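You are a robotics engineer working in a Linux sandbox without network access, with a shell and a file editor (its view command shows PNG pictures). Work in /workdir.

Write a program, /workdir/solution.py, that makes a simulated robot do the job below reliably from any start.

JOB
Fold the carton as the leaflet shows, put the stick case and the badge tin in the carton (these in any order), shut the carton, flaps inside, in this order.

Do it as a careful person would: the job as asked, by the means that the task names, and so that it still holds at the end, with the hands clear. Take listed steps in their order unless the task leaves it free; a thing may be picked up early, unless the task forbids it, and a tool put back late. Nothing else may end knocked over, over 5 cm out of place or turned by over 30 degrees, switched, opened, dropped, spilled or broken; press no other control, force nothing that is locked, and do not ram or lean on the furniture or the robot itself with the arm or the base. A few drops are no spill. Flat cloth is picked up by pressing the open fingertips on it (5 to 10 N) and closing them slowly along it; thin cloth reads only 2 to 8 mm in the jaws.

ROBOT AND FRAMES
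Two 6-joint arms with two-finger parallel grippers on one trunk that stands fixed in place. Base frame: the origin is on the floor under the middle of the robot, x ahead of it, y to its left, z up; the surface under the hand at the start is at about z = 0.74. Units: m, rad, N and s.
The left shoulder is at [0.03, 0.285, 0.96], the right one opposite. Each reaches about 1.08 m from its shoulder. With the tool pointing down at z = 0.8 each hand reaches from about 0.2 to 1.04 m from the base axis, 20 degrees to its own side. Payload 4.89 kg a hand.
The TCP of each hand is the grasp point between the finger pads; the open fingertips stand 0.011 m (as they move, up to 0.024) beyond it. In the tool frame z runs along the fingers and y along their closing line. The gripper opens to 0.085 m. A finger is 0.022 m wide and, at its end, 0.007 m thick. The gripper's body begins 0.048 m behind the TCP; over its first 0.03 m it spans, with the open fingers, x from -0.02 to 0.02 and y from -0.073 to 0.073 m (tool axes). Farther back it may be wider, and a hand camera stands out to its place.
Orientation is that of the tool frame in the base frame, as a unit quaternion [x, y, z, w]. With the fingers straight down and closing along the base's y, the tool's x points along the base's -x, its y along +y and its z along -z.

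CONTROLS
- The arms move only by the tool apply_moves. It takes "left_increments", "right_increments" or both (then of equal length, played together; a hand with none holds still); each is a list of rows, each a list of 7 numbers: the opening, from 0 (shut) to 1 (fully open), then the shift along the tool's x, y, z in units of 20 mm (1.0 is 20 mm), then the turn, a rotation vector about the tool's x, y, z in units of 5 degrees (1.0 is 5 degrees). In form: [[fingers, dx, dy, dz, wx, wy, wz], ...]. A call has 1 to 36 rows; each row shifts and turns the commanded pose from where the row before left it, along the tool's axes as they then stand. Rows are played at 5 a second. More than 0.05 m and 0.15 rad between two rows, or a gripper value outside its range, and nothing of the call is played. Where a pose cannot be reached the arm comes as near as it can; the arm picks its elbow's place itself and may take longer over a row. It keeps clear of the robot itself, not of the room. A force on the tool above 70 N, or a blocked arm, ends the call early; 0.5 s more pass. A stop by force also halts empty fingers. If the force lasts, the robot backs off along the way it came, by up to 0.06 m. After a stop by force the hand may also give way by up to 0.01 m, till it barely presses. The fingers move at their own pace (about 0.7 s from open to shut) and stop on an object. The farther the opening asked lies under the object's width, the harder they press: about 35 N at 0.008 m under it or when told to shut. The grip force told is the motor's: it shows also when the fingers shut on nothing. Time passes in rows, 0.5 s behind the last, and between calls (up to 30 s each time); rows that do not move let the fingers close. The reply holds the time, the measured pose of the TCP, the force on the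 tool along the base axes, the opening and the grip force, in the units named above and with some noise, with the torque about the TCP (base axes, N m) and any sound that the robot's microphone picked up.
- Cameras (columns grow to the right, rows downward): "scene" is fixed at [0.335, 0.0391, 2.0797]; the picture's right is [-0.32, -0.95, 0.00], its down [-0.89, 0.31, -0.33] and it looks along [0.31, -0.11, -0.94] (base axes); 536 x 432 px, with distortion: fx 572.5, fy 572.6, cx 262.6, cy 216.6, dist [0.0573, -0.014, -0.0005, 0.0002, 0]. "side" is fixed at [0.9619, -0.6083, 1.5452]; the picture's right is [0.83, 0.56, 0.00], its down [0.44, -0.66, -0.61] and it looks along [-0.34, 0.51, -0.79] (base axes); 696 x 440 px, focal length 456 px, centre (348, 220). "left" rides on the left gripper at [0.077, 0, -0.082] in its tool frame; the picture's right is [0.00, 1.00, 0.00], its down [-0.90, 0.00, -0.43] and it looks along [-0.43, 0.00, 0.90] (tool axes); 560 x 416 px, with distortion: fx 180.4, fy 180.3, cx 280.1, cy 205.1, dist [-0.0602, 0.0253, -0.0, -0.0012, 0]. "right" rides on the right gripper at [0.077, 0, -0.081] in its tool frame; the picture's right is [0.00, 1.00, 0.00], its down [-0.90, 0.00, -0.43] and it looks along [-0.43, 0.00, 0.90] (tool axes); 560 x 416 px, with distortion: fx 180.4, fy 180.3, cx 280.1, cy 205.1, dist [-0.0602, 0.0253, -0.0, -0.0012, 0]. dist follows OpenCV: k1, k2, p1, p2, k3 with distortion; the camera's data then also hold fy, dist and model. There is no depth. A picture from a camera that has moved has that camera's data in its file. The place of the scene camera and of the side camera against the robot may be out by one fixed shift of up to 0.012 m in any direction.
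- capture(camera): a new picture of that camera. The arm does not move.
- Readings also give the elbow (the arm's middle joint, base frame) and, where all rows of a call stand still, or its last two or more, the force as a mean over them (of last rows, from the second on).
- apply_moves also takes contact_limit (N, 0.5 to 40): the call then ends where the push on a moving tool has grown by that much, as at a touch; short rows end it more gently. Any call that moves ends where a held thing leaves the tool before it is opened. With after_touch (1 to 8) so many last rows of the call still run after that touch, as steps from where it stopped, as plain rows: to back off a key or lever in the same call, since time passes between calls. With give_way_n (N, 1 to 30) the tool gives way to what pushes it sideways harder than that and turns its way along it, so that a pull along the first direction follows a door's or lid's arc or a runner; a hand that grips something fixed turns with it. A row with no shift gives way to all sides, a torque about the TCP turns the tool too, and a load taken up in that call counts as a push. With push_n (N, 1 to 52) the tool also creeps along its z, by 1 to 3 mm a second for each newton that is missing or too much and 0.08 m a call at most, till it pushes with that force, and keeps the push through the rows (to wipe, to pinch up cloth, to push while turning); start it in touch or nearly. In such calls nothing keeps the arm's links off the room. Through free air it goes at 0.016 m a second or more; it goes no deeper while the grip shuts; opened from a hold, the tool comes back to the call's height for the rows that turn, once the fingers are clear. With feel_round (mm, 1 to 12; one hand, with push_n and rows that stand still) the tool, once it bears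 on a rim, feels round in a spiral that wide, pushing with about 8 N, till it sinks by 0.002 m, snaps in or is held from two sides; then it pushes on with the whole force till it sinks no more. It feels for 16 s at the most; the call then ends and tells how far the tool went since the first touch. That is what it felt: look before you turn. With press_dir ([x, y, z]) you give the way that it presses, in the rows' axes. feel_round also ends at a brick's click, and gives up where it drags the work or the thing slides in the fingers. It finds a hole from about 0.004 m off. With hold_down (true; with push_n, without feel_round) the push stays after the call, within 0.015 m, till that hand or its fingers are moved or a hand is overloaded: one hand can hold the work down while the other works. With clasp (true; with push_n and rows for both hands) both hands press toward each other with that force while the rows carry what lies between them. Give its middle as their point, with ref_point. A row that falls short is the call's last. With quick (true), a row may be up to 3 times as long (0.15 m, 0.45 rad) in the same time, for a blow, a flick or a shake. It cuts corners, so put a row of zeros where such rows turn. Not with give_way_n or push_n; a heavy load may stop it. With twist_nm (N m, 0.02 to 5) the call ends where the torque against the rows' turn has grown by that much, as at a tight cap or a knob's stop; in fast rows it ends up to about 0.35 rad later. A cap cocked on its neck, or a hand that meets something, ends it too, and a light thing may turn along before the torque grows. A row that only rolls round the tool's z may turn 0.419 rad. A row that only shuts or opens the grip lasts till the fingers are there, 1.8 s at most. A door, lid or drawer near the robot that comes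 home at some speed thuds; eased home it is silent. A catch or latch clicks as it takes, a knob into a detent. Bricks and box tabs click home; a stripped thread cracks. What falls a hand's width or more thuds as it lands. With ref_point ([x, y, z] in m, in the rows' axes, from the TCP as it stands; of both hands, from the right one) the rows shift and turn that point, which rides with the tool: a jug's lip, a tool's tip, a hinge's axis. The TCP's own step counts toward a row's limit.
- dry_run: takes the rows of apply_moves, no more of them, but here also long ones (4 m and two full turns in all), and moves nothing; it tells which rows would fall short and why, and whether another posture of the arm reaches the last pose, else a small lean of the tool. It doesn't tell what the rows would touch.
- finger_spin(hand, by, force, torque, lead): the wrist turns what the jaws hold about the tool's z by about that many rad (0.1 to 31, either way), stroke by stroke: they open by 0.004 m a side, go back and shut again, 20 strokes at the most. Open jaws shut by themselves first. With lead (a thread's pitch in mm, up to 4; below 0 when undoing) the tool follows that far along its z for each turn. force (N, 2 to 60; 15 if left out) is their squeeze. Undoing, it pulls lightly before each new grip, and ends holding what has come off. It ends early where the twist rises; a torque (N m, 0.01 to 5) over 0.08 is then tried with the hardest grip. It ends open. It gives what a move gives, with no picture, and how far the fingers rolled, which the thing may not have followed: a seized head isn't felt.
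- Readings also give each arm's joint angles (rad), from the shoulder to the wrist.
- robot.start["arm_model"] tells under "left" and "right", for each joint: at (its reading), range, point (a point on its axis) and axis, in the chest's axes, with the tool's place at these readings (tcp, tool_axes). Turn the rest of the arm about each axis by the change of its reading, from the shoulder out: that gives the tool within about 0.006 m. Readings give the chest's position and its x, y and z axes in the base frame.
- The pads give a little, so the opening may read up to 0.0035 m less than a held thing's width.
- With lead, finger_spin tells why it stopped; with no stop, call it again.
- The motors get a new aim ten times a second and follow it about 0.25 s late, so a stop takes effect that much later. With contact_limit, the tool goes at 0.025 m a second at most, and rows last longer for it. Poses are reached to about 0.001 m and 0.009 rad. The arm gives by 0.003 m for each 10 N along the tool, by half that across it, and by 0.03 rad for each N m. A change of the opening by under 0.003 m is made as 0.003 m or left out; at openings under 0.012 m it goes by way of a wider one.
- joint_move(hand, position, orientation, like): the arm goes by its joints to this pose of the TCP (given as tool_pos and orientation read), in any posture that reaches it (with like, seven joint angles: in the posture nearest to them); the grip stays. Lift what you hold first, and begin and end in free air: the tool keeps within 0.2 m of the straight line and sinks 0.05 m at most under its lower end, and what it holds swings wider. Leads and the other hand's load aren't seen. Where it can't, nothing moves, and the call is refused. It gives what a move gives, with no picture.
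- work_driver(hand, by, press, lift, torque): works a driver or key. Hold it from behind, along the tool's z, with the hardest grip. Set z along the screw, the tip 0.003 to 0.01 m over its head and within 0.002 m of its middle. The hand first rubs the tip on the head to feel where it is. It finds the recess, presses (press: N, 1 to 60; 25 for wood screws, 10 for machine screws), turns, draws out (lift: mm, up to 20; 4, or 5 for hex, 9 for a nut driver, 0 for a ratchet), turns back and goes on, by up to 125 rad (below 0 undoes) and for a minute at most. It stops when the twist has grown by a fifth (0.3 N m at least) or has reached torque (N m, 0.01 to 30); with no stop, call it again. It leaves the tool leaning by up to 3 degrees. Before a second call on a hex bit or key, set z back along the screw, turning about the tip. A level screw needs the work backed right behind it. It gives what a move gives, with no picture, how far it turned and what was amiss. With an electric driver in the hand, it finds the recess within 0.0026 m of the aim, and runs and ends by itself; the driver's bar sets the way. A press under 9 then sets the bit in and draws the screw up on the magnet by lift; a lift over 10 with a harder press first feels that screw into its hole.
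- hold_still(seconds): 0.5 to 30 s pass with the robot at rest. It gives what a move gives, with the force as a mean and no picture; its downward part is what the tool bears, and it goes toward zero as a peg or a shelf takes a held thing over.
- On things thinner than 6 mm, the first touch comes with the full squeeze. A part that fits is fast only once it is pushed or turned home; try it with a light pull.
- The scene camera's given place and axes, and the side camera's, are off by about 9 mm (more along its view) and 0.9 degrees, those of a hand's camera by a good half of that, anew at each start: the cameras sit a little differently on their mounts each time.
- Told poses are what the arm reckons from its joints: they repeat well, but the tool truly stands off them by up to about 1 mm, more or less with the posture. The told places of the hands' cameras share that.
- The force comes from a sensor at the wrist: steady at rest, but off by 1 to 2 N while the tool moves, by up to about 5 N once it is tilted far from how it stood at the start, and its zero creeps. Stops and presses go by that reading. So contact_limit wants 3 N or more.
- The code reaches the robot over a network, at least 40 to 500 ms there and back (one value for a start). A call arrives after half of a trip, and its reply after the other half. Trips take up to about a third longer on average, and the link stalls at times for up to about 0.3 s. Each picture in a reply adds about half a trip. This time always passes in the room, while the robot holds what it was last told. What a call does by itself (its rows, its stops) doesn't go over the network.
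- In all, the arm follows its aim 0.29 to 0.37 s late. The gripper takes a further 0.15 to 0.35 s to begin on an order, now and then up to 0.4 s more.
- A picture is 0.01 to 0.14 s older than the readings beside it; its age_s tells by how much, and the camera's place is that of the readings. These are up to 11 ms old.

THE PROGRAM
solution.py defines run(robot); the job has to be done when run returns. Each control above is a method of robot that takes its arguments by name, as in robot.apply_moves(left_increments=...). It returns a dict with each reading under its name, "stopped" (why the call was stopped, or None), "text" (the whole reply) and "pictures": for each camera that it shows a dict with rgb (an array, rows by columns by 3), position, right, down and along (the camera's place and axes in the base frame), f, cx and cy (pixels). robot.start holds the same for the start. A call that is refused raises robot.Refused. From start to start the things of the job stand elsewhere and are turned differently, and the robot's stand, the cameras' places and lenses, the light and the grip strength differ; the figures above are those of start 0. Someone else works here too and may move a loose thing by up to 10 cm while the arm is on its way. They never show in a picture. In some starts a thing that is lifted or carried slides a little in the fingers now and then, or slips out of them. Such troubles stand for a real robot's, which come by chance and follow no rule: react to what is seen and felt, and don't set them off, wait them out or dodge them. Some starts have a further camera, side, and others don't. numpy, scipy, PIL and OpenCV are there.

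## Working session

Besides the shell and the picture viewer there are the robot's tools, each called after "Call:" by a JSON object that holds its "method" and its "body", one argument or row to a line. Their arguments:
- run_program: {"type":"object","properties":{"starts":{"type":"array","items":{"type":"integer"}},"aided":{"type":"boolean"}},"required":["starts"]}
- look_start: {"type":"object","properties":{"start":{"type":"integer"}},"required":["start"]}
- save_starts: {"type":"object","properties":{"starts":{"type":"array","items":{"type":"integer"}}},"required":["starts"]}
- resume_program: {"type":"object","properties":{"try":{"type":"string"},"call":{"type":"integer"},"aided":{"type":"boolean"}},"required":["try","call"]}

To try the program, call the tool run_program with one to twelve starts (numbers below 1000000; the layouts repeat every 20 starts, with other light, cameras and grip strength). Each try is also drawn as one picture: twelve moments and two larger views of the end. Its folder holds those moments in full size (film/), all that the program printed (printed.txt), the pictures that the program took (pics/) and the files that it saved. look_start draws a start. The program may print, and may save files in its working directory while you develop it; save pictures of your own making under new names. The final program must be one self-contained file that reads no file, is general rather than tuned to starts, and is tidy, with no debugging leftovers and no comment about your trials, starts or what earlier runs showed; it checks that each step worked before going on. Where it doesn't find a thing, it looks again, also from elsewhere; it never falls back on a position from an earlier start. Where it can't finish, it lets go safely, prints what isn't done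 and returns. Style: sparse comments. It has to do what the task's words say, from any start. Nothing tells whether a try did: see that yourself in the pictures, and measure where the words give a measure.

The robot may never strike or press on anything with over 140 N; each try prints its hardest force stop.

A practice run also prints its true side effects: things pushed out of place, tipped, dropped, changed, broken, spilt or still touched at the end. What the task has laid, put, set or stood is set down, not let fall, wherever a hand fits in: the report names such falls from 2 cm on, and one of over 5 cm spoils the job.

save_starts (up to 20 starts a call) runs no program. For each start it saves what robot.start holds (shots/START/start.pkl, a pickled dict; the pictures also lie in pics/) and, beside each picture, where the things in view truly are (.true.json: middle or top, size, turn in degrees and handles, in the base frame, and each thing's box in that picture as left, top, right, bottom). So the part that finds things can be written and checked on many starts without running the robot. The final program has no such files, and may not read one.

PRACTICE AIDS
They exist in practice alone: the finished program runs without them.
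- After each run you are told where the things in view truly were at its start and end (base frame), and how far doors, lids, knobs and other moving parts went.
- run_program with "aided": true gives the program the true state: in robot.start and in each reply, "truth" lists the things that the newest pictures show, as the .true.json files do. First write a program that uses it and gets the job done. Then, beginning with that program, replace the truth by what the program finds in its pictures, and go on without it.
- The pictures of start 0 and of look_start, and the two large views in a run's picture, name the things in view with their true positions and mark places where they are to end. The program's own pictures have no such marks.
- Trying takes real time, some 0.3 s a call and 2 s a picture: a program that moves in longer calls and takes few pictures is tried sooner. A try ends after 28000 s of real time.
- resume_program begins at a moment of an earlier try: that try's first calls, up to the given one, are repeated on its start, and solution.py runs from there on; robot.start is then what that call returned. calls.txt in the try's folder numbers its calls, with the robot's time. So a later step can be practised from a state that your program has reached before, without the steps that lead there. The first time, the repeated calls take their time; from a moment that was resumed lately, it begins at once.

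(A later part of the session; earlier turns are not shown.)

Call:
{"method": "run_program", "body": {
  "starts": [23,25,26,28,30,31,33,35],
  "aided": true
}}

```text
start 23: the program ran to its end; ended at 934 s after 384 calls; force stops 0; side effects: none; picture: runs/061_start23/film.png
truly, at the start (base frame, m): carton middle [0.708, 0.063, 0.741], turned 8.0 degrees; stick case middle [0.636, -0.277, 0.748], turned -82.0 degrees; carton inside top [0.708, 0.064, 0.743], turned 8.0 degrees; badge tin middle [0.768, 0.457, 0.748], turned -68.0 degrees; carton left front ear middle [0.618, -0.053, 0.741], turned to -0.0 degrees (shut 90.0, open 0.0); carton inner wall middle [0.729, -0.091, 0.741], turned to 0.0 degrees (shut 90.0, open 0.0); carton wall top middle [0.726, -0.064, 0.741], turned to -0.0 degrees (shut 90.0, open 0.0); carton front wall middle [0.722, -0.037, 0.741], turned to -0.0 degrees (shut 90.0, open 0.0); carton left side middle [0.603, 0.048, 0.741], turned to -0.0 degrees (shut 90.0, open 0.0); carton right front ear middle [0.827, -0.024, 0.741], turned to -0.0 degrees (shut 90.0, open 0.0); carton left back ear middle [0.59, 0.147, 0.741], turned to 0.0 degrees (shut 90.0, open 0.0); carton right side middle [0.813, 0.077, 0.741], turned to -0.0 degrees (shut 90.0, open 0.0); carton back wall middle [0.694, 0.162, 0.741], turned to -0.0 degrees (shut 90.0, open 0.0)
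truly, at the end (base frame, m): carton middle [0.667, -0.052, 0.741], turned 1.0 degrees; stick case middle [0.643, -0.045, 0.751], turned -89.0 degrees; carton inside top [0.667, -0.05, 0.743], turned 1.0 degrees; badge tin middle [0.706, -0.046, 0.751], turned -66.0 degrees; carton wall top middle [0.668, -0.125, 0.79], turned to 88.5 degrees (shut 90.0, open 0.0); carton front wall middle [0.668, -0.129, 0.766], turned to 89.4 degrees (shut 90.0, open 0.0); carton inner wall middle [0.668, -0.122, 0.766], turned to 90.6 degrees (shut 90.0, open 0.0); carton left front ear middle [0.616, -0.126, 0.766], turned to 89.6 degrees (shut 90.0, open 0.0); carton lid flap middle [0.668, -0.117, 0.764], turned to 85.0 degrees (shut 90.0, open 0.0); carton right front ear middle [0.721, -0.124, 0.766], turned to 89.6 degrees (shut 90.0, open 0.0); carton lid middle [0.667, -0.045, 0.787], turned to 94.7 degrees (shut 90.0, open 0.0); carton left side middle [0.585, -0.054, 0.766], turned to 89.6 degrees (shut 90.0, open 0.0); carton left lid wing middle [0.589, -0.049, 0.768], turned to 89.3 degrees (shut 90.0, open 0.0); carton right lid wing middle [0.743, -0.046, 0.768], turned to 93.4 degrees (shut 90.0, open 0.0); carton right side middle [0.748, -0.05, 0.766], turned to 89.6 degrees (shut 90.0, open 0.0); carton left back ear middle [0.611, 0.02, 0.766], turned to 89.4 degrees (shut 90.0, open 0.0)
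truly, parts that move: carton left front ear turns from 90 (shut) to 0 (open) degrees: -0 at the start, -28.3 to 137.1 on the way, 89.6 at the end; carton inner wall turns from 90 (shut) to 0 (open) degrees: 0 at the start, 0 to 121.1 on the way, 90.6 at the end; carton wall top turns from 90 (shut) to 0 (open) degrees: -0 at the start, -0.1 to 92.8 on the way, 88.5 at the end; carton front wall turns from 90 (shut) to 0 (open) degrees: -0 at the start, -0 to 92.3 on the way, 89.4 at the end; carton left side turns from 90 (shut) to 0 (open) degrees: -0 at the start, -0 to 146.8 on the way, 89.6 at the end; carton right front ear turns from 90 (shut) to 0 (open) degrees: -0 at the start, -22.1 to 137.4 on the way, 89.6 at the end; carton left back ear turns from 90 (shut) to 0 (open) degrees: 0 at the start, -28.2 to 138.4 on the way, 89.4 at the end; carton right side turns from 90 (shut) to 0 (open) degrees: -0 at the start, -0 to 144 on the way, 89.6 at the end

start 25: the program ran to its end; ended at 928 s after 398 calls; force stops 0; side effects: none; picture: runs/061_start25/film.png
truly, at the start (base frame, m): carton middle [0.683, -0.025, 0.741], turned 29.0 degrees; stick case middle [0.833, -0.443, 0.748], turned 164.0 degrees; carton inside top [0.682, -0.024, 0.743], turned 29.0 degrees; badge tin middle [0.792, 0.239, 0.748], turned 54.0 degrees; carton lid middle [0.588, 0.146, 0.741], turned to 0.0 degrees (shut 90.0, open 0.0); carton right lid wing middle [0.67, 0.195, 0.741], turned to 0.0 degrees (shut 90.0, open 0.0); carton lid flap middle [0.544, 0.226, 0.741], turned to 0.0 degrees (shut 90.0, open 0.0); carton back wall middle [0.634, 0.063, 0.741], turned to -0.0 degrees (shut 90.0, open 0.0); carton right back ear middle [0.727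, 0.113, 0.741], turned to 0.0 degrees (shut 90.0, open 0.0); carton left lid wing middle [0.503, 0.103, 0.741], turned to 0.0 degrees (shut 90.0, open 0.0); carton left back ear middle [0.542, 0.011, 0.741], turned to 0.0 degrees (shut 90.0, open 0.0); carton right side middle [0.776, 0.026, 0.741], turned to -0.0 degrees (shut 90.0, open 0.0); carton left front ear middle [0.641, -0.166, 0.741], turned to -0.0 degrees (shut 90.0, open 0.0); carton left side middle [0.591, -0.077, 0.741], turned to -0.0 degrees (shut 90.0, open 0.0); carton inner wall middle [0.758, -0.161, 0.741], turned to 0.0 degrees (shut 90.0, open 0.0); carton wall top middle [0.745, -0.138, 0.741], turned to -0.0 degrees (shut 90.0, open 0.0)
truly, at the end (base frame, m): carton middle [0.612, -0.075, 0.741], turned 0.0 degrees; stick case middle [0.588, -0.071, 0.751], turned 90.0 degrees; carton inside top [0.612, -0.074, 0.743], turned 0.0 degrees; badge tin middle [0.649, -0.073, 0.751], turned 54.0 degrees; carton wall top middle [0.612, -0.149, 0.79], turned to 88.9 degrees (shut 90.0, open 0.0); carton front wall middle [0.612, -0.152, 0.766], turned to 89.4 degrees (shut 90.0, open 0.0); carton inner wall middle [0.612, -0.145, 0.766], turned to 90.2 degrees (shut 90.0, open 0.0); carton lid flap middle [0.612, -0.14, 0.765], turned to 85.2 degrees (shut 90.0, open 0.0); carton left front ear middle [0.559, -0.149, 0.766], turned to 89.6 degrees (shut 90.0, open 0.0); carton right front ear middle [0.664, -0.149, 0.766], turned to 89.6 degrees (shut 90.0, open 0.0); carton lid middle [0.612, -0.068, 0.787], turned to 94.5 degrees (shut 90.0, open 0.0); carton left lid wing middle [0.535, -0.071, 0.769], turned to 90.5 degrees (shut 90.0, open 0.0); carton left side middle [0.53, -0.075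, 0.766], turned to 89.6 degrees (shut 90.0, open 0.0); carton right lid wing middle [0.688, -0.071, 0.769], turned to 93.6 degrees (shut 90.0, open 0.0); carton right side middle [0.693, -0.075, 0.766], turned to 89.6 degrees (shut 90.0, open 0.0); carton back wall middle [0.612, 0.002, 0.766], turned to 87.5 degrees (shut 90.0, open 0.0)
truly, parts that move: carton lid turns from 90 (shut) to 0 (open) degrees: 0 at the start, -8.9 to 94.5 on the way, 94.5 at the end; carton right lid wing turns from 90 (shut) to 0 (open) degrees: 0 at the start, 0 to 160.3 on the way, 93.6 at the end; carton lid flap turns from 90 (shut) to 0 (open) degrees: 0 at the start, -0.1 to 105 on the way, 85.2 at the end; carton back wall turns from 90 (shut) to 0 (open) degrees: -0 at the start, -1.4 to 90.6 on the way, 87.5 at the end; carton right back ear turns from 90 (shut) to 0 (open) degrees: 0 at the start, -24 to 137.1 on the way, 89.4 at the end; carton left lid wing turns from 90 (shut) to 0 (open) degrees: 0 at the start, 0 to 158 on the way, 90.5 at the end; carton left back ear turns from 90 (shut) to 0 (open) degrees: 0 at the start, -33.8 to 137.5 on the way, 89.4 at the end; carton right side turns from 90 (shut) to 0 (open) degrees: -0 at the start, -0 to 144.7 on the way, 89.6 at the end

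start 26: the program ran to its end; ended at 374 s after 172 calls; force stops 0; side effects: none; picture: runs/061_start26/film.png
truly, at the start (base frame, m): carton middle [0.663, -0.05, 0.741], turned 8.0 degrees; stick case middle [0.861, -0.063, 0.748], turned 154.0 degrees; carton inside top [0.663, -0.048, 0.743], turned 8.0 degrees; badge tin middle [0.846, 0.116, 0.748], turned 86.0 degrees; carton left front ear middle [0.573, -0.167, 0.741], turned to -0.0 degrees (shut 90.0, open 0.0); carton inner wall middle [0.685, -0.204, 0.741], turned to 0.0 degrees (shut 90.0, open 0.0); carton wall top middle [0.682, -0.177, 0.741], turned to -0.0 degrees (shut 90.0, open 0.0); carton front wall middle [0.678, -0.15, 0.741], turned to -0.0 degrees (shut 90.0, open 0.0); carton lid flap middle [0.622, 0.234, 0.741], turned to 0.0 degrees (shut 90.0, open 0.0); carton left side middle [0.559, -0.065, 0.741], turned to -0.0 degrees (shut 90.0, open 0.0); carton right lid wing middle [0.729, 0.161, 0.741], turned to 0.0 degrees (shut 90.0, open 0.0); carton lid middle [0.635, 0.144, 0.741], turned to 0.0 degrees (shut 90.0, open 0.0); carton right front ear middle [0.782, -0.136, 0.741], turned to -0.0 degrees (shut 90.0, open 0.0); carton left lid wing middle [0.54, 0.133, 0.741], turned to 0.0 degrees (shut 90.0, open 0.0); carton right side middle [0.768, -0.035, 0.741], turned to -0.0 degrees (shut 90.0, open 0.0); carton left back ear middle [0.545, 0.034, 0.741], turned to 0.0 degrees (shut 90.0, open 0.0)
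truly, at the end (base frame, m): carton middle [0.667, -0.049, 0.741], turned 1.0 degrees; stick case middle [0.84, -0.034, 0.748], turned -179.0 degrees; carton inside top [0.667, -0.047, 0.743], turned 1.0 degrees; badge tin middle [0.686, 0.38, 0.748], turned 86.0 degrees; carton left front ear middle [0.579, -0.152, 0.765], turned to -11.9 degrees (shut 90.0, open 0.0); carton wall top middle [0.668, -0.177, 0.742], turned to -0.1 degrees (shut 90.0, open 0.0); carton inner wall middle [0.668, -0.204, 0.742], turned to 0.1 degrees (shut 90.0, open 0.0); carton front wall middle [0.668, -0.15, 0.742], turned to 0.2 degrees (shut 90.0, open 0.0); carton lid middle [0.665, 0.147, 0.742], turned to -0.0 degrees (shut 90.0, open 0.0); carton lid flap middle [0.664, 0.238, 0.741], turned to -0.0 degrees (shut 90.0, open 0.0); carton left lid wing middle [0.57, 0.149, 0.742], turned to 0.1 degrees (shut 90.0, open 0.0); carton right lid wing middle [0.761, 0.151, 0.742], turned to 0.0 degrees (shut 90.0, open 0.0); carton left side middle [0.584, -0.05, 0.766], turned to 86.0 degrees (shut 90.0, open 0.0); carton right front ear middle [0.774, -0.151, 0.742], turned to 0.1 degrees (shut 90.0, open 0.0); carton left back ear middle [0.577, 0.05, 0.765], turned to -12.0 degrees (shut 90.0, open 0.0); carton back wall middle [0.666, 0.052, 0.742], turned to 0.0 degrees (shut 90.0, open 0.0)
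truly, parts that move: carton left front ear turns from 90 (shut) to 0 (open) degrees: -0 at the start, -26.1 to -0 on the way, -11.9 at the end; carton inner wall turns from 90 (shut) to 0 (open) degrees: 0 at the start, 0 to 0.2 on the way, 0.1 at the end; carton wall top turns from 90 (shut) to 0 (open) degrees: -0 at the start, -0.2 to -0 on the way, -0.1 at the end; carton front wall turns from 90 (shut) to 0 (open) degrees: -0 at the start, -0 to 0.2 on the way, 0.2 at the end; carton lid flap turns from 90 (shut) to 0 (open) degrees: 0 at the start, 0 to 0 on the way, -0 at the end; carton left side turns from 90 (shut) to 0 (open) degrees: -0 at the start, -0 to 145.5 on the way, 86 at the end; carton right lid wing turns from 90 (shut) to 0 (open) degrees: 0 at the start, 0 to 0.1 on the way, 0 at the end; carton lid turns from 90 (shut) to 0 (open) degrees: 0 at the start, -0.1 to 0 on the way, -0 at the end
Stopped: a panel does not stay up: ('side', 1). Not done: folding the sides up; folding the ears in; rolling the front wall over the ears; creasing the lid's flap and wings; folding the back wall up; putting the stick case in; putting the badge tin in; shutting the carton.

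start 28: the program ran to its end; ended at 937 s after 413 calls; force stops 0; side effects: none; picture: runs/061_start28/film.png
truly, at the start (base frame, m): carton middle [0.652, 0.089, 0.741], turned 11.0 degrees; stick case middle [0.579, -0.197, 0.748], turned 174.0 degrees; carton inside top [0.651, 0.091, 0.743], turned 11.0 degrees; badge tin middle [0.712, 0.434, 0.748], turned 116.0 degrees; carton left front ear middle [0.568, -0.032, 0.741], turned to -0.0 degrees (shut 90.0, open 0.0); carton right lid wing middle [0.706, 0.303, 0.741], turned to 0.0 degrees (shut 90.0, open 0.0); carton lid flap middle [0.596, 0.371, 0.741], turned to 0.0 degrees (shut 90.0, open 0.0); carton inner wall middle [0.682, -0.063, 0.741], turned to 0.0 degrees (shut 90.0, open 0.0); carton wall top middle [0.677, -0.036, 0.741], turned to -0.0 degrees (shut 90.0, open 0.0); carton lid middle [0.613, 0.282, 0.741], turned to 0.0 degrees (shut 90.0, open 0.0); carton front wall middle [0.671, -0.01, 0.741], turned to -0.0 degrees (shut 90.0, open 0.0); carton left side middle [0.548, 0.069, 0.741], turned to -0.0 degrees (shut 90.0, open 0.0); carton right back ear middle [0.736, 0.208, 0.741], turned to 0.0 degrees (shut 90.0, open 0.0); carton back wall middle [0.632, 0.188, 0.741], turned to -0.0 degrees (shut 90.0, open 0.0); carton left lid wing middle [0.519, 0.266, 0.741], turned to 0.0 degrees (shut 90.0, open 0.0); leaflet middle [0.919, 0.147, 0.873], turned -79.0 degrees
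truly, at the end (base frame, m): carton middle [0.575, -0.04, 0.741], turned 1.0 degrees; stick case middle [0.552, -0.035, 0.751], turned 92.0 degrees; carton inside top [0.575, -0.038, 0.743], turned 1.0 degrees; badge tin middle [0.611, -0.036, 0.751], turned 118.0 degrees; carton wall top middle [0.576, -0.113, 0.79], turned to 88.8 degrees (shut 90.0, open 0.0); carton front wall middle [0.576, -0.117, 0.766], turned to 89.4 degrees (shut 90.0, open 0.0); carton left front ear middle [0.524, -0.114, 0.766], turned to 89.6 degrees (shut 90.0, open 0.0); carton inner wall middle [0.576, -0.109, 0.766], turned to 90.4 degrees (shut 90.0, open 0.0); carton lid flap middle [0.576, -0.105, 0.764], turned to 84.9 degrees (shut 90.0, open 0.0); carton right front ear middle [0.629, -0.112, 0.766], turned to 89.6 degrees (shut 90.0, open 0.0); carton lid middle [0.575, -0.033, 0.787], turned to 94.8 degrees (shut 90.0, open 0.0); carton left side middle [0.493, -0.041, 0.766], turned to 89.6 degrees (shut 90.0, open 0.0); carton left lid wing middle [0.498, -0.036, 0.768], turned to 90.1 degrees (shut 90.0, open 0.0); carton right lid wing middle [0.65, -0.033, 0.768], turned to 94.7 degrees (shut 90.0, open 0.0); carton right side middle [0.656, -0.038, 0.766], turned to 89.6 degrees (shut 90.0, open 0.0); carton left back ear middle [0.519, 0.033, 0.766], turned to 89.5 degrees (shut 90.0, open 0.0)
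truly, parts that move: carton left front ear turns from 90 (shut) to 0 (open) degrees: -0 at the start, -29.7 to 136.8 on the way, 89.6 at the end; carton right lid wing turns from 90 (shut) to 0 (open) degrees: 0 at the start, 0 to 162.3 on the way, 94.7 at the end; carton lid flap turns from 90 (shut) to 0 (open) degrees: 0 at the start, 0 to 104.6 on the way, 84.9 at the end; carton inner wall turns from 90 (shut) to 0 (open) degrees: 0 at the start, -0.1 to 123.1 on the way, 90.4 at the end; carton wall top turns from 90 (shut) to 0 (open) degrees: -0 at the start, -0.1 to 90.5 on the way, 88.8 at the end; carton lid turns from 90 (shut) to 0 (open) degrees: 0 at the start, -10.3 to 94.8 on the way, 94.8 at the end; carton front wall turns from 90 (shut) to 0 (open) degrees: -0 at the start, -0.1 to 92.2 on the way, 89.4 at the end; carton left side turns from 90 (shut) to 0 (open) degrees: -0 at the start, -0 to 147.1 on the way, 89.6 at the end
STOP stopped in row 9 (right hand): the held thing left the tool; the comma
    carry failed 53.699999999999996

start 30: the program ran to its end; ended at 868 s after 354 calls; force stops 0; side effects: none; picture: runs/061_start30/film.png
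truly, at the start (base frame, m): carton middle [0.742, -0.12, 0.741], turned -6.0 degrees; stick case middle [0.76, -0.418, 0.748], turned -161.0 degrees; carton inside top [0.743, -0.118, 0.743], turned -6.0 degrees; badge tin middle [0.789, 0.318, 0.748], turned 174.0 degrees; carton left lid wing middle [0.669, 0.089, 0.741], turned to 0.0 degrees (shut 90.0, open 0.0); carton left back ear middle [0.648, -0.009, 0.741], turned to 0.0 degrees (shut 90.0, open 0.0); carton inner wall middle [0.726, -0.274, 0.741], turned to 0.0 degrees (shut 90.0, open 0.0); carton wall top middle [0.729, -0.247, 0.741], turned to -0.0 degrees (shut 90.0, open 0.0); carton lid middle [0.764, 0.076, 0.741], turned to 0.0 degrees (shut 90.0, open 0.0); carton left front ear middle [0.627, -0.21, 0.741], turned to -0.0 degrees (shut 90.0, open 0.0); carton front wall middle [0.732, -0.22, 0.741], turned to -0.0 degrees (shut 90.0, open 0.0); carton lid flap middle [0.774, 0.166, 0.741], turned to 0.0 degrees (shut 90.0, open 0.0); carton left side middle [0.637, -0.108, 0.741], turned to -0.0 degrees (shut 90.0, open 0.0); carton back wall middle [0.753, -0.019, 0.741], turned to -0.0 degrees (shut 90.0, open 0.0); carton right front ear middle [0.836, -0.233, 0.741], turned to -0.0 degrees (shut 90.0, open 0.0); carton right lid wing middle [0.859, 0.068, 0.741], turned to 0.0 degrees (shut 90.0, open 0.0)
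truly, at the end (base frame, m): carton middle [0.715, -0.028, 0.741], turned 0.0 degrees; stick case middle [0.692, -0.027, 0.751], turned -90.0 degrees; carton inside top [0.715, -0.027, 0.743], turned 0.0 degrees; badge tin middle [0.753, -0.023, 0.751], turned 171.0 degrees; carton wall top middle [0.715, -0.102, 0.79], turned to 88.4 degrees (shut 90.0, open 0.0); carton front wall middle [0.715, -0.105, 0.766], turned to 89.4 degrees (shut 90.0, open 0.0); carton inner wall middle [0.715, -0.098, 0.766], turned to 90.8 degrees (shut 90.0, open 0.0); carton left front ear middle [0.663, -0.102, 0.766], turned to 89.6 degrees (shut 90.0, open 0.0); carton lid flap middle [0.715, -0.094, 0.764], turned to 84.9 degrees (shut 90.0, open 0.0); carton right front ear middle [0.767, -0.102, 0.766], turned to 89.6 degrees (shut 90.0, open 0.0); carton lid middle [0.715, -0.021, 0.787], turned to 94.8 degrees (shut 90.0, open 0.0); carton left side middle [0.633, -0.028, 0.766], turned to 89.6 degrees (shut 90.0, open 0.0); carton left lid wing middle [0.638, -0.024, 0.768], turned to 89.7 degrees (shut 90.0, open 0.0); carton right lid wing middle [0.791, -0.023, 0.768], turned to 92.5 degrees (shut 90.0, open 0.0); carton right side middle [0.796, -0.028, 0.766], turned to 89.6 degrees (shut 90.0, open 0.0); carton left back ear middle [0.66, 0.045, 0.766], turned to 89.4 degrees (shut 90.0, open 0.0)
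truly, parts that move: carton left lid wing turns from 90 (shut) to 0 (open) degrees: 0 at the start, 0 to 160.4 on the way, 89.7 at the end; carton left back ear turns from 90 (shut) to 0 (open) degrees: 0 at the start, -29.8 to 137.2 on the way, 89.4 at the end; carton inner wall turns from 90 (shut) to 0 (open) degrees: 0 at the start, -0.1 to 123.1 on the way, 90.8 at the end; carton wall top turns from 90 (shut) to 0 (open) degrees: -0 at the start, -0.2 to 92.7 on the way, 88.4 at the end; carton lid turns from 90 (shut) to 0 (open) degrees: 0 at the start, -9.6 to 94.8 on the way, 94.8 at the end; carton left front ear turns from 90 (shut) to 0 (open) degrees: -0 at the start, -29.9 to 136.6 on the way, 89.6 at the end; carton front wall turns from 90 (shut) to 0 (open) degrees: -0 at the start, -0 to 92.2 on the way, 89.4 at the end; carton lid flap turns from 90 (shut) to 0 (open) degrees: 0 at the start, -0.3 to 102.4 on the way, 84.9 at the end

start 31: the program ran to its end; ended at 891 s after 357 calls; force stops 0; side effects: none; picture: runs/061_start31/film.png
truly, at the start (base frame, m): carton middle [0.735, -0.037, 0.741], turned -7.0 degrees; stick case middle [0.765, -0.315, 0.748], turned -65.0 degrees; carton inside top [0.735, -0.035, 0.743], turned -7.0 degrees; badge tin middle [0.627, 0.274, 0.748], turned -135.0 degrees; carton left lid wing middle [0.666, 0.173, 0.741], turned to 0.0 degrees (shut 90.0, open 0.0); carton lid flap middle [0.771, 0.248, 0.741], turned to 0.0 degrees (shut 90.0, open 0.0); carton lid middle [0.76, 0.158, 0.741], turned to 0.0 degrees (shut 90.0, open 0.0); carton left back ear middle [0.643, 0.076, 0.741], turned to 0.0 degrees (shut 90.0, open 0.0); carton left front ear middle [0.617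, -0.125, 0.741], turned to -0.0 degrees (shut 90.0, open 0.0); carton inner wall middle [0.715, -0.191, 0.741], turned to 0.0 degrees (shut 90.0, open 0.0); carton back wall middle [0.748, 0.063, 0.741], turned to -0.0 degrees (shut 90.0, open 0.0); carton right lid wing middle [0.855, 0.149, 0.741], turned to 0.0 degrees (shut 90.0, open 0.0); carton wall top middle [0.718, -0.164, 0.741], turned to -0.0 degrees (shut 90.0, open 0.0); carton front wall middle [0.722, -0.137, 0.741], turned to -0.0 degrees (shut 90.0, open 0.0); carton right back ear middle [0.852, 0.049, 0.741], turned to 0.0 degrees (shut 90.0, open 0.0); carton left side middle [0.63, -0.023, 0.741], turned to -0.0 degrees (shut 90.0, open 0.0)
truly, at the end (base frame, m): carton middle [0.715, -0.006, 0.741], turned 2.0 degrees; stick case middle [0.691, -0.001, 0.751], turned -88.0 degrees; carton inside top [0.715, -0.004, 0.743], turned 2.0 degrees; badge tin middle [0.751, -0.002, 0.751], turned -131.0 degrees; carton wall top middle [0.718, -0.08, 0.79], turned to 88.4 degrees (shut 90.0, open 0.0); carton front wall middle [0.718, -0.083, 0.766], turned to 89.4 degrees (shut 90.0, open 0.0); carton inner wall middle [0.718, -0.076, 0.766], turned to 90.8 degrees (shut 90.0, open 0.0); carton left front ear middle [0.666, -0.082, 0.766], turned to 89.6 degrees (shut 90.0, open 0.0); carton lid flap middle [0.718, -0.071, 0.764], turned to 84.8 degrees (shut 90.0, open 0.0); carton right front ear middle [0.77, -0.077, 0.766], turned to 89.6 degrees (shut 90.0, open 0.0); carton lid middle [0.715, 0.001, 0.787], turned to 94.8 degrees (shut 90.0, open 0.0); carton left side middle [0.634, -0.009, 0.766], turned to 89.7 degrees (shut 90.0, open 0.0); carton left lid wing middle [0.638, -0.004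, 0.768], turned to 89.4 degrees (shut 90.0, open 0.0); carton right lid wing middle [0.791, 0.002, 0.768], turned to 93.5 degrees (shut 90.0, open 0.0); carton right side middle [0.797, -0.003, 0.766], turned to 89.6 degrees (shut 90.0, open 0.0); carton left back ear middle [0.658, 0.065, 0.766], turned to 89.4 degrees (shut 90.0, open 0.0)
truly, parts that move: carton left lid wing turns from 90 (shut) to 0 (open) degrees: 0 at the start, 0 to 160.6 on the way, 89.4 at the end; carton lid flap turns from 90 (shut) to 0 (open) degrees: 0 at the start, 0 to 104.3 on the way, 84.8 at the end; carton lid turns from 90 (shut) to 0 (open) degrees: 0 at the start, -7.5 to 94.8 on the way, 94.8 at the end; carton left back ear turns from 90 (shut) to 0 (open) degrees: 0 at the start, -27.9 to 136.8 on the way, 89.4 at the end; carton left front ear turns from 90 (shut) to 0 (open) degrees: -0 at the start, -27.9 to 138.6 on the way, 89.6 at the end; carton inner wall turns from 90 (shut) to 0 (open) degrees: 0 at the start, 0 to 120.9 on the way, 90.8 at the end; carton back wall turns from 90 (shut) to 0 (open) degrees: -0 at the start, -1.1 to 90.6 on the way, 87.5 at the end; carton right lid wing turns from 90 (shut) to 0 (open) degrees: 0 at the start, 0 to 160 on the way, 93.5 at the end

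start 33: the program ran to its end; ended at 789 s after 360 calls; force stops 0; side effects: none; picture: runs/061_start33/film.png
truly, at the start (base frame, m): carton middle [0.793, 0.029, 0.741], turned 13.0 degrees; stick case middle [0.861, -0.277, 0.748], turned 166.0 degrees; carton inside top [0.793, 0.031, 0.743], turned 13.0 degrees; badge tin middle [0.635, 0.366, 0.748], turned -166.0 degrees; carton left lid wing middle [0.655, 0.202, 0.741], turned to 0.0 degrees (shut 90.0, open 0.0); carton lid flap middle [0.728, 0.309, 0.741], turned to 0.0 degrees (shut 90.0, open 0.0); carton left front ear middle [0.714, -0.094, 0.741], turned to -0.0 degrees (shut 90.0, open 0.0); carton lid middle [0.749, 0.221, 0.741], turned to 0.0 degrees (shut 90.0, open 0.0); carton left back ear middle [0.668, 0.103, 0.741], turned to 0.0 degrees (shut 90.0, open 0.0); carton left side middle [0.691, 0.005, 0.741], turned to -0.0 degrees (shut 90.0, open 0.0); carton back wall middle [0.77, 0.128, 0.741], turned to -0.0 degrees (shut 90.0, open 0.0); carton inner wall middle [0.829, -0.122, 0.741], turned to 0.0 degrees (shut 90.0, open 0.0); carton right lid wing middle [0.841, 0.245, 0.741], turned to 0.0 degrees (shut 90.0, open 0.0); carton wall top middle [0.823, -0.095, 0.741], turned to -0.0 degrees (shut 90.0, open 0.0); carton front wall middle [0.816, -0.069, 0.741], turned to -0.0 degrees (shut 90.0, open 0.0)
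truly, at the end (base frame, m): carton middle [0.661, -0.055, 0.741], turned 0.0 degrees; stick case middle [0.637, -0.049, 0.751], turned 90.0 degrees; carton inside top [0.661, -0.053, 0.743], turned 0.0 degrees; badge tin middle [0.699, -0.05, 0.751], turned 143.0 degrees; carton wall top middle [0.662, -0.128, 0.79], turned to 88.7 degrees (shut 90.0, open 0.0); carton front wall middle [0.662, -0.132, 0.766], turned to 89.4 degrees (shut 90.0, open 0.0); carton inner wall middle [0.662, -0.124, 0.766], turned to 90.4 degrees (shut 90.0, open 0.0); carton lid flap middle [0.661, -0.12, 0.764], turned to 84.9 degrees (shut 90.0, open 0.0); carton left front ear middle [0.609, -0.128, 0.766], turned to 89.6 degrees (shut 90.0, open 0.0); carton right front ear middle [0.714, -0.128, 0.766], turned to 89.6 degrees (shut 90.0, open 0.0); carton lid middle [0.661, -0.048, 0.787], turned to 94.8 degrees (shut 90.0, open 0.0); carton left side middle [0.579, -0.055, 0.766], turned to 89.6 degrees (shut 90.0, open 0.0); carton left lid wing middle [0.584, -0.05, 0.768], turned to 89.4 degrees (shut 90.0, open 0.0); carton right lid wing middle [0.737, -0.049, 0.768], turned to 92.6 degrees (shut 90.0, open 0.0); carton right side middle [0.743, -0.054, 0.766], turned to 89.6 degrees (shut 90.0, open 0.0); carton left back ear middle [0.606, 0.019, 0.766], turned to 89.4 degrees (shut 90.0, open 0.0)
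truly, parts that move: carton left lid wing turns from 90 (shut) to 0 (open) degrees: 0 at the start, 0 to 163.1 on the way, 89.4 at the end; carton lid flap turns from 90 (shut) to 0 (open) degrees: 0 at the start, -0.1 to 103.3 on the way, 84.9 at the end; carton left front ear turns from 90 (shut) to 0 (open) degrees: -0 at the start, -28.3 to 139.8 on the way, 89.6 at the end; carton lid turns from 90 (shut) to 0 (open) degrees: 0 at the start, -9.7 to 94.8 on the way, 94.8 at the end; carton left back ear turns from 90 (shut) to 0 (open) degrees: 0 at the start, -28.2 to 136.7 on the way, 89.4 at the end; carton left side turns from 90 (shut) to 0 (open) degrees: -0 at the start, -0 to 146.8 on the way, 89.6 at the end; carton back wall turns from 90 (shut) to 0 (open) degrees: -0 at the start, -1.3 to 90.6 on the way, 87.5 at the end; carton inner wall turns from 90 (shut) to 0 (open) degrees: 0 at the start, 0 to 121.4 on the way, 90.4 at the end

start 35: the program ran to its end; ended at 883 s after 372 calls; force stops 0; side effects: none; picture: runs/061_start35/film.png
truly, at the start (base frame, m): carton middle [0.618, -0.019, 0.741], turned 154.0 degrees; stick case middle [0.638, -0.415, 0.748], turned 58.0 degrees; carton inside top [0.617, -0.02, 0.743], turned 154.0 degrees; badge tin middle [0.814, 0.258, 0.748], turned -71.0 degrees; carton left lid wing middle [0.617, -0.24, 0.741], turned to 0.0 degrees (shut 90.0, open 0.0); carton left back ear middle [0.669, -0.155, 0.741], turned to 0.0 degrees (shut 90.0, open 0.0); carton lid middle [0.533, -0.196, 0.741], turned to -0.0 degrees (shut 90.0, open 0.0); carton lid flap middle [0.494, -0.278, 0.741], turned to 0.0 degrees (shut 90.0, open 0.0); carton back wall middle [0.574, -0.11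, 0.741], turned to -0.0 degrees (shut 90.0, open 0.0); carton left side middle [0.713, -0.065, 0.741], turned to -0.0 degrees (shut 90.0, open 0.0); carton right lid wing middle [0.446, -0.158, 0.741], turned to 0.0 degrees (shut 90.0, open 0.0); carton right back ear middle [0.479, -0.064, 0.741], turned to 0.0 degrees (shut 90.0, open 0.0); carton left front ear middle [0.757, 0.028, 0.741], turned to -0.0 degrees (shut 90.0, open 0.0); carton right side middle [0.522, 0.027, 0.741], turned to 0.0 degrees (shut 90.0, open 0.0); carton front wall middle [0.661, 0.072, 0.741], turned to -0.0 degrees (shut 90.0, open 0.0); leaflet middle [0.991, -0.048, 0.873], turned -72.0 degrees
truly, at the end (base frame, m): carton middle [0.629, 0.051, 0.741], turned 179.0 degrees; stick case middle [0.606, 0.048, 0.751], turned -91.0 degrees; carton inside top [0.629, 0.049, 0.743], turned 179.0 degrees; badge tin middle [0.664, 0.048, 0.751], turned -72.0 degrees; carton wall top middle [0.631, 0.124, 0.79], turned to 88.7 degrees (shut 90.0, open 0.0); carton front wall middle [0.631, 0.128, 0.766], turned to 89.4 degrees (shut 90.0, open 0.0); carton right front ear middle [0.578, 0.125, 0.766], turned to 89.6 degrees (shut 90.0, open 0.0); carton inner wall middle [0.631, 0.12, 0.766], turned to 90.4 degrees (shut 90.0, open 0.0); carton lid flap middle [0.631, 0.116, 0.764], turned to 85.0 degrees (shut 90.0, open 0.0); carton left front ear middle [0.683, 0.123, 0.766], turned to 89.6 degrees (shut 90.0, open 0.0); carton lid middle [0.629, 0.044, 0.787], turned to 94.7 degrees (shut 90.0, open 0.0); carton right side middle [0.548, 0.053, 0.766], turned to 89.6 degrees (shut 90.0, open 0.0); carton right lid wing middle [0.552, 0.048, 0.768], turned to 89.9 degrees (shut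 90.0, open 0.0); carton left lid wing middle [0.705, 0.044, 0.768], turned to 93.4 degrees (shut 90.0, open 0.0); carton left side middle [0.711, 0.049, 0.766], turned to 89.6 degrees (shut 90.0, open 0.0); carton right back ear middle [0.573, -0.022, 0.766], turned to 89.4 degrees (shut 90.0, open 0.0)
truly, parts that move: carton left lid wing turns from 90 (shut) to 0 (open) degrees: 0 at the start, 0 to 160.1 on the way, 93.4 at the end; carton left back ear turns from 90 (shut) to 0 (open) degrees: 0 at the start, -23.5 to 137.1 on the way, 89.4 at the end; carton lid turns from 90 (shut) to 0 (open) degrees: -0 at the start, -9.5 to 94.7 on the way, 94.7 at the end; carton lid flap turns from 90 (shut) to 0 (open) degrees: 0 at the start, 0 to 104.5 on the way, 85 at the end; carton back wall turns from 90 (shut) to 0 (open) degrees: -0 at the start, -1.3 to 90.6 on the way, 87.5 at the end; carton left side turns from 90 (shut) to 0 (open) degrees: -0 at the start, -0 to 144.5 on the way, 89.6 at the end; carton right lid wing turns from 90 (shut) to 0 (open) degrees: 0 at the start, 0 to 160.1 on the way, 89.9 at the end; carton right back ear turns from 90 (shut) to 0 (open) degrees: 0 at the start, -29.8 to 136.6 on the way, 89.4 at the end
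```

```bash
cd /workdir && ls && python3 dev/logs.py 061 | head -100 && cat final mk && wc -l dev/motion.py dev/vision.py dev/steps.py dev/job.py
```

```text
__pycache__
dev
dev_ctx4
dev_ctx5
dev_ok1
final
geo.py
mk
pics
runs
shots
solution.py
start0
summ.py
## 061_start23
|; surv q0.78 e[-6, -1, 0]; s-seek 0.84 [-10, 1]; b-seek 0.66 [-3, -6]; look q0.60 e[-2, 2, -2]; s-close 0.87 [3, 5]; grip w 39.9 30 N; look q0.57 e[-2, 2, -2]; look q0.63 e[-1, 2, -1]; look q0.57 e[6, 2, 0]; look q0.58 e[-2, 3, -1]; cali q0.94 e[0, -1, 0]; |; side,-1:88; side,1:0; side,1:86; |; back ear,-1:81,back ear,1:79; front ear,-1:78,front ear,1:81; |; front:51; pinch w 9.6 grip 14 [-5.6 -3.8 7.2];  :click,click; press [-9.2 3.9 34.3] click; front:90,top:90,inner:90; |; flap:55; wing,-1:91; wing,1:94; |; b-close 0.83 [3, 1]; grip w 51.3 30 N; back:40; |; s-close 0.70 [1, 0]; grip w 39.9 30 N; s-loaded 0.79 [0, -2]; |; b-close 0.80 [-2, 0]; grip w 50.7 30 N; b-loaded 0.77 [2, 0]; |; back:56,lid:41,flap:60; back:88,lid:94,flap:87
## 061_start25
|; surv q0.79 e[8, 2, 0]; s-seek 0.53 [4, 19]; b-seek 0.67 [9, 9]; look q0.51 e[6, 3, 1]; b-close 0.78 [7, 5]; grip w 51.2 37 N; look q0.51 e[7, 3, 1]; look q0.51 e[7, 7, 0]; look q0.54 e[9, 7, 0]; cali q0.95 e[1, 0, 0]; |; side,-1:87; side,1:86; |; back ear,-1:84,back ear,1:78; front ear,-1:78,front ear,1:82; |; front:2; front:52; pinch w 9.2 grip 17 [-5.7 -2.1 5.9];  :click,click; press [-8.2 4.9 33.9] click; front:90,top:90,inner:90; |; flap:0; flap:56; wing,-1:97; wing,1:94; |; b-close 0.79 [0, 0]; grip w 51.2 37 N; back:40; |; s-close 0.80 [1, -1]; grip w 40.0 38 N; s-loaded 0.79 [1, -1]; |; b-close 0.85 [0, -1]; grip w 51.2 38 N; b-loaded 0.78 [4, 0]; |; back:51,lid:41,flap:56; back:89,lid:92,flap:87
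## 061_start26
|; surv q0.98 e[-4, 0, 0]; s-seek 0.56 [119, -431]; b-seek 0.71 [-6, -2]; b-close 0.79 [-7, 0]; grip w 51.1 19 N; cali q0.95 e[0, 0, 0]; |; side,-1:87; side,1:-1; side,1:-1; side,1:0; side,1:-1; Stopped:a panel does not stay up:side,1. Not done:folding the sides up; folding the ears in; rolling the front wall over the ears; creasing the lids flap and wings; folding the back wall up; putting the stick case in; putting the badge tin in; shutting the carton.
## 061_start28
|; surv q0.80 e[-3, -12, 0]; s-seek 0.87 [0, -10]; b-seek 0.67 [0, -27]; look q0.79 e[-5, -6, 0]; s-close 0.86 [0, -7]; grip w 39.9 42 N; look q0.79 e[-5, -5, 0]; look q0.71 e[-4, -7, 0]; look q0.70 e[-3, -7, 0]; cali q0.96 e[0, 0, 0]; |; side,-1:85; side,1:0; side,1:0; side,1:86; |; back ear,-1:81,back ear,1:78; front ear,-1:81,front ear,1:81; |; front:51; pinch w 9.6 grip 14 [-3.6 -3.6 5.4];  :click,click; press [-9.1 3.9 29.9] click; front:90,top:90,inner:90; |; flap:57; wing,-1:93; wing,1:93; |; b-close 0.85 [0, -1]; grip w 50.7 42 N; back:41; |; s-close 0.72 [2, 0]; grip w 39.9 42 N; STOP stopped in row 9 right hand:the held thing left the tool; the comma; carry failed 53.699999999999996; s-close 0.84 [0, 0]; grip w 39.9 42 N; s-loaded 0.76 [0, 0]; |; b-close 0.84 [1, 1]; grip w 50.4 42 N; b-loaded 0.78 [4, 0]; |; look q0.88 e[2, 5, 0]; look q0.88 e[2, 5, 0]; back:61,lid:34,flap:71; look q0.68 e[2, 2, 1]; back:89,lid:93,flap:87
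## 061_start30
|; surv q0.90 e[-4, 1, 0]; s-seek 0.56 [8, -22]; b-seek 0.71 [-1, 2]; b-close 0.67 [-4, -2]; grip w 50.9 40 N; look q0.69 e[-3, 2, 0]; look q0.68 e[-3, 2, 0]; look q0.61 e[-4, 2, 0]; look q0.67 e[-6, 2, 0]; cali q0.95 e[0, 0, 0]; |; side,-1:87; side,1:86; |; back ear,-1:81,back ear,1:81; front ear,-1:78,front ear,1:83; |; front:50; pinch w 9.1 grip 15 [-4.8 -2.9 3.2];  :click,click; press [-8.1 4.3 34.9] click; front:90,top:90,inner:90; |; flap:56; wing,-1:91; wing,1:96; |; b-close 0.53 [1, -3]; grip w 50.9 40 N; back:40; |; s-close 0.78 [1, 1]; grip w 39.9 39 N; s-loaded 0.78 [-1, 4]; |; b-close 0.85 [-1, 1]; grip w 50.9 40 N; b-loaded 0.77 [4, 0]; |; back:56,lid:40,flap:48; SHORT left at [716. 29. 803.] [-0.7 -2.7 0.4] [-0.2 0.6 0.5] play; back:87,lid:95,flap:87
## 061_start31
|; surv q0.91 e[1, 3, 1]; s-seek 0.72 [-7, -2]; b-seek 0.84 [0, 2]; b-close 0.62 [7, 2]; grip w 50.3 21 N; cali q0.96 e[0, 0, 0]; |; side,-1:87; side,1:86; |; back ear,-1:81,back ear,1:78; front ear,-1:81,front ear,1:82; |; front:50; pinch w 10.4 grip 9 [-5. 0.3 2.3];  :click,click; press [-9.1 4.2 29. ] click; front:90,top:90,inner:90; |; flap:53; wing,-1:92; wing,1:92; |; b-close 0.69 [2, 0]; grip w 50.7 22 N; back:38; |; s-close 0.85 [1, -1]; grip w 0.0 16 N; s-close 0.73 [0, -3]; s-close 0.85 [1, -2]; grip w 40.0 22 N; s-loaded 0.78 [0, 0]; |; b-close 0.81 [0, 0]; grip w 50.7 22 N; b-loaded 0.77 [5, -1]; |; back:52,lid:45,flap:57; back:87,lid:96,flap:87
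## 061_start33
|; surv q0.83 e[-4, 0, 0]; s-seek 0.73 [-5, -8]; b-seek 0.84 [-4, -2]; look q0.67 e[-2, 0, 0]; s-close 0.84 [-1, -5]; grip w 40.0 38 N; look q0.69 e[-2, 0, 0]; look q0.67 e[-1, -3, 0]; cali q0.95 e[0, 0, 0]; |; side,-1:86; side,1:86; |; back ear,-1:81,back ear,1:77; front ear,-1:81,front ear,1:80; |; front:50; pinch w 9.5 grip 16 [-4.2 -2. 9.9];  :click,click; press [-10.2 5.3 35. ] click; front:90,top:90,inner:90; |; flap:53; b-close 0.79 [2, 2]; grip w 51.2 37 N; wing,-1:96; wing,1:92; |; b-close 0.81 [1, 1]; grip w 51.2 37 N; back:39; |; s-close 0.70 [1, 1]; grip w 40.5 38 N; s-loaded 0.75 [0, 1]; |; b-close 0.79 [-2, 1]; grip w 51.2 38 N; b-loaded 0.78 [2, 1]; |; back:54,lid:42,flap:51; back:86,lid:96,flap:87
## 061_start35
|; surv q0.83 e[6, -7, -1]; s-seek 0.74 [3, 0]; b-seek 0.72 [7, 4]; look q0.75 e[6, -5, -1]; b-close 0.83 [7, 2]; grip w 51.2 35 N; look q0.71 e[6, -5, -1]; look q0.86 e[5, -1, 0]; look q0.82 e[6, -1, 0]; cali q0.96 e[0, 0, 0]; |; side,-1:87; side,1:86; |; look q0.87 e[-4, 0, -1]; look q0.88 e[-4, 0, -1]; back ear,-1:81,back ear,1:85; look q0.82 e[-6, 1, 0]; look q0.77 e[-6, 1, 0]; look q0.82 e[-6, 0, -2]; front ear,-1:12,front ear,1:90; front ear,-1:84; |; front:51; pinch w 9.6 grip 16 [-4.9 2.2 5.7];  :click,click; press [-10. -3.6 34. ] click; front:90,top:90,inner:90; |; flap:53; wing,-1:93; wing,1:94; |; s-close 0.78 [2, 1]; grip w 40.3 34 N; back:41; |; s-close 0.82 [-2, 0]; grip w 40.0 35 N; s-loaded 0.78 [-1, -5]; |; b-close 0.78 [0, 0]; grip w 51.2 34 N; b-loaded 0.76 [4, 0]; |; back:54,lid:43,flap:59; SHORT right at [ 606. -244. 951.] [0.6 2.9 0.5] [-0.2 1.1 -0.2] play; back:87,lid:93,flap:87
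#!/bin/sh
cd /workdir; cat dev/motion.py dev/vision.py dev/steps.py dev/job.py | grep -v '#D$' > solution.py; python3 -m py_compile solution.py; wc -l solution.py
#!/bin/sh
cd /workdir; cat dev/motion.py dev/vision.py dev/steps.py dev/job.py dev/aid.py dev/$1 > solution.py; python3 -m py_compile solution.py
  235 dev/motion.py
  328 dev/vision.py
  281 dev/steps.py
  433 dev/job.py
 1277 total
```

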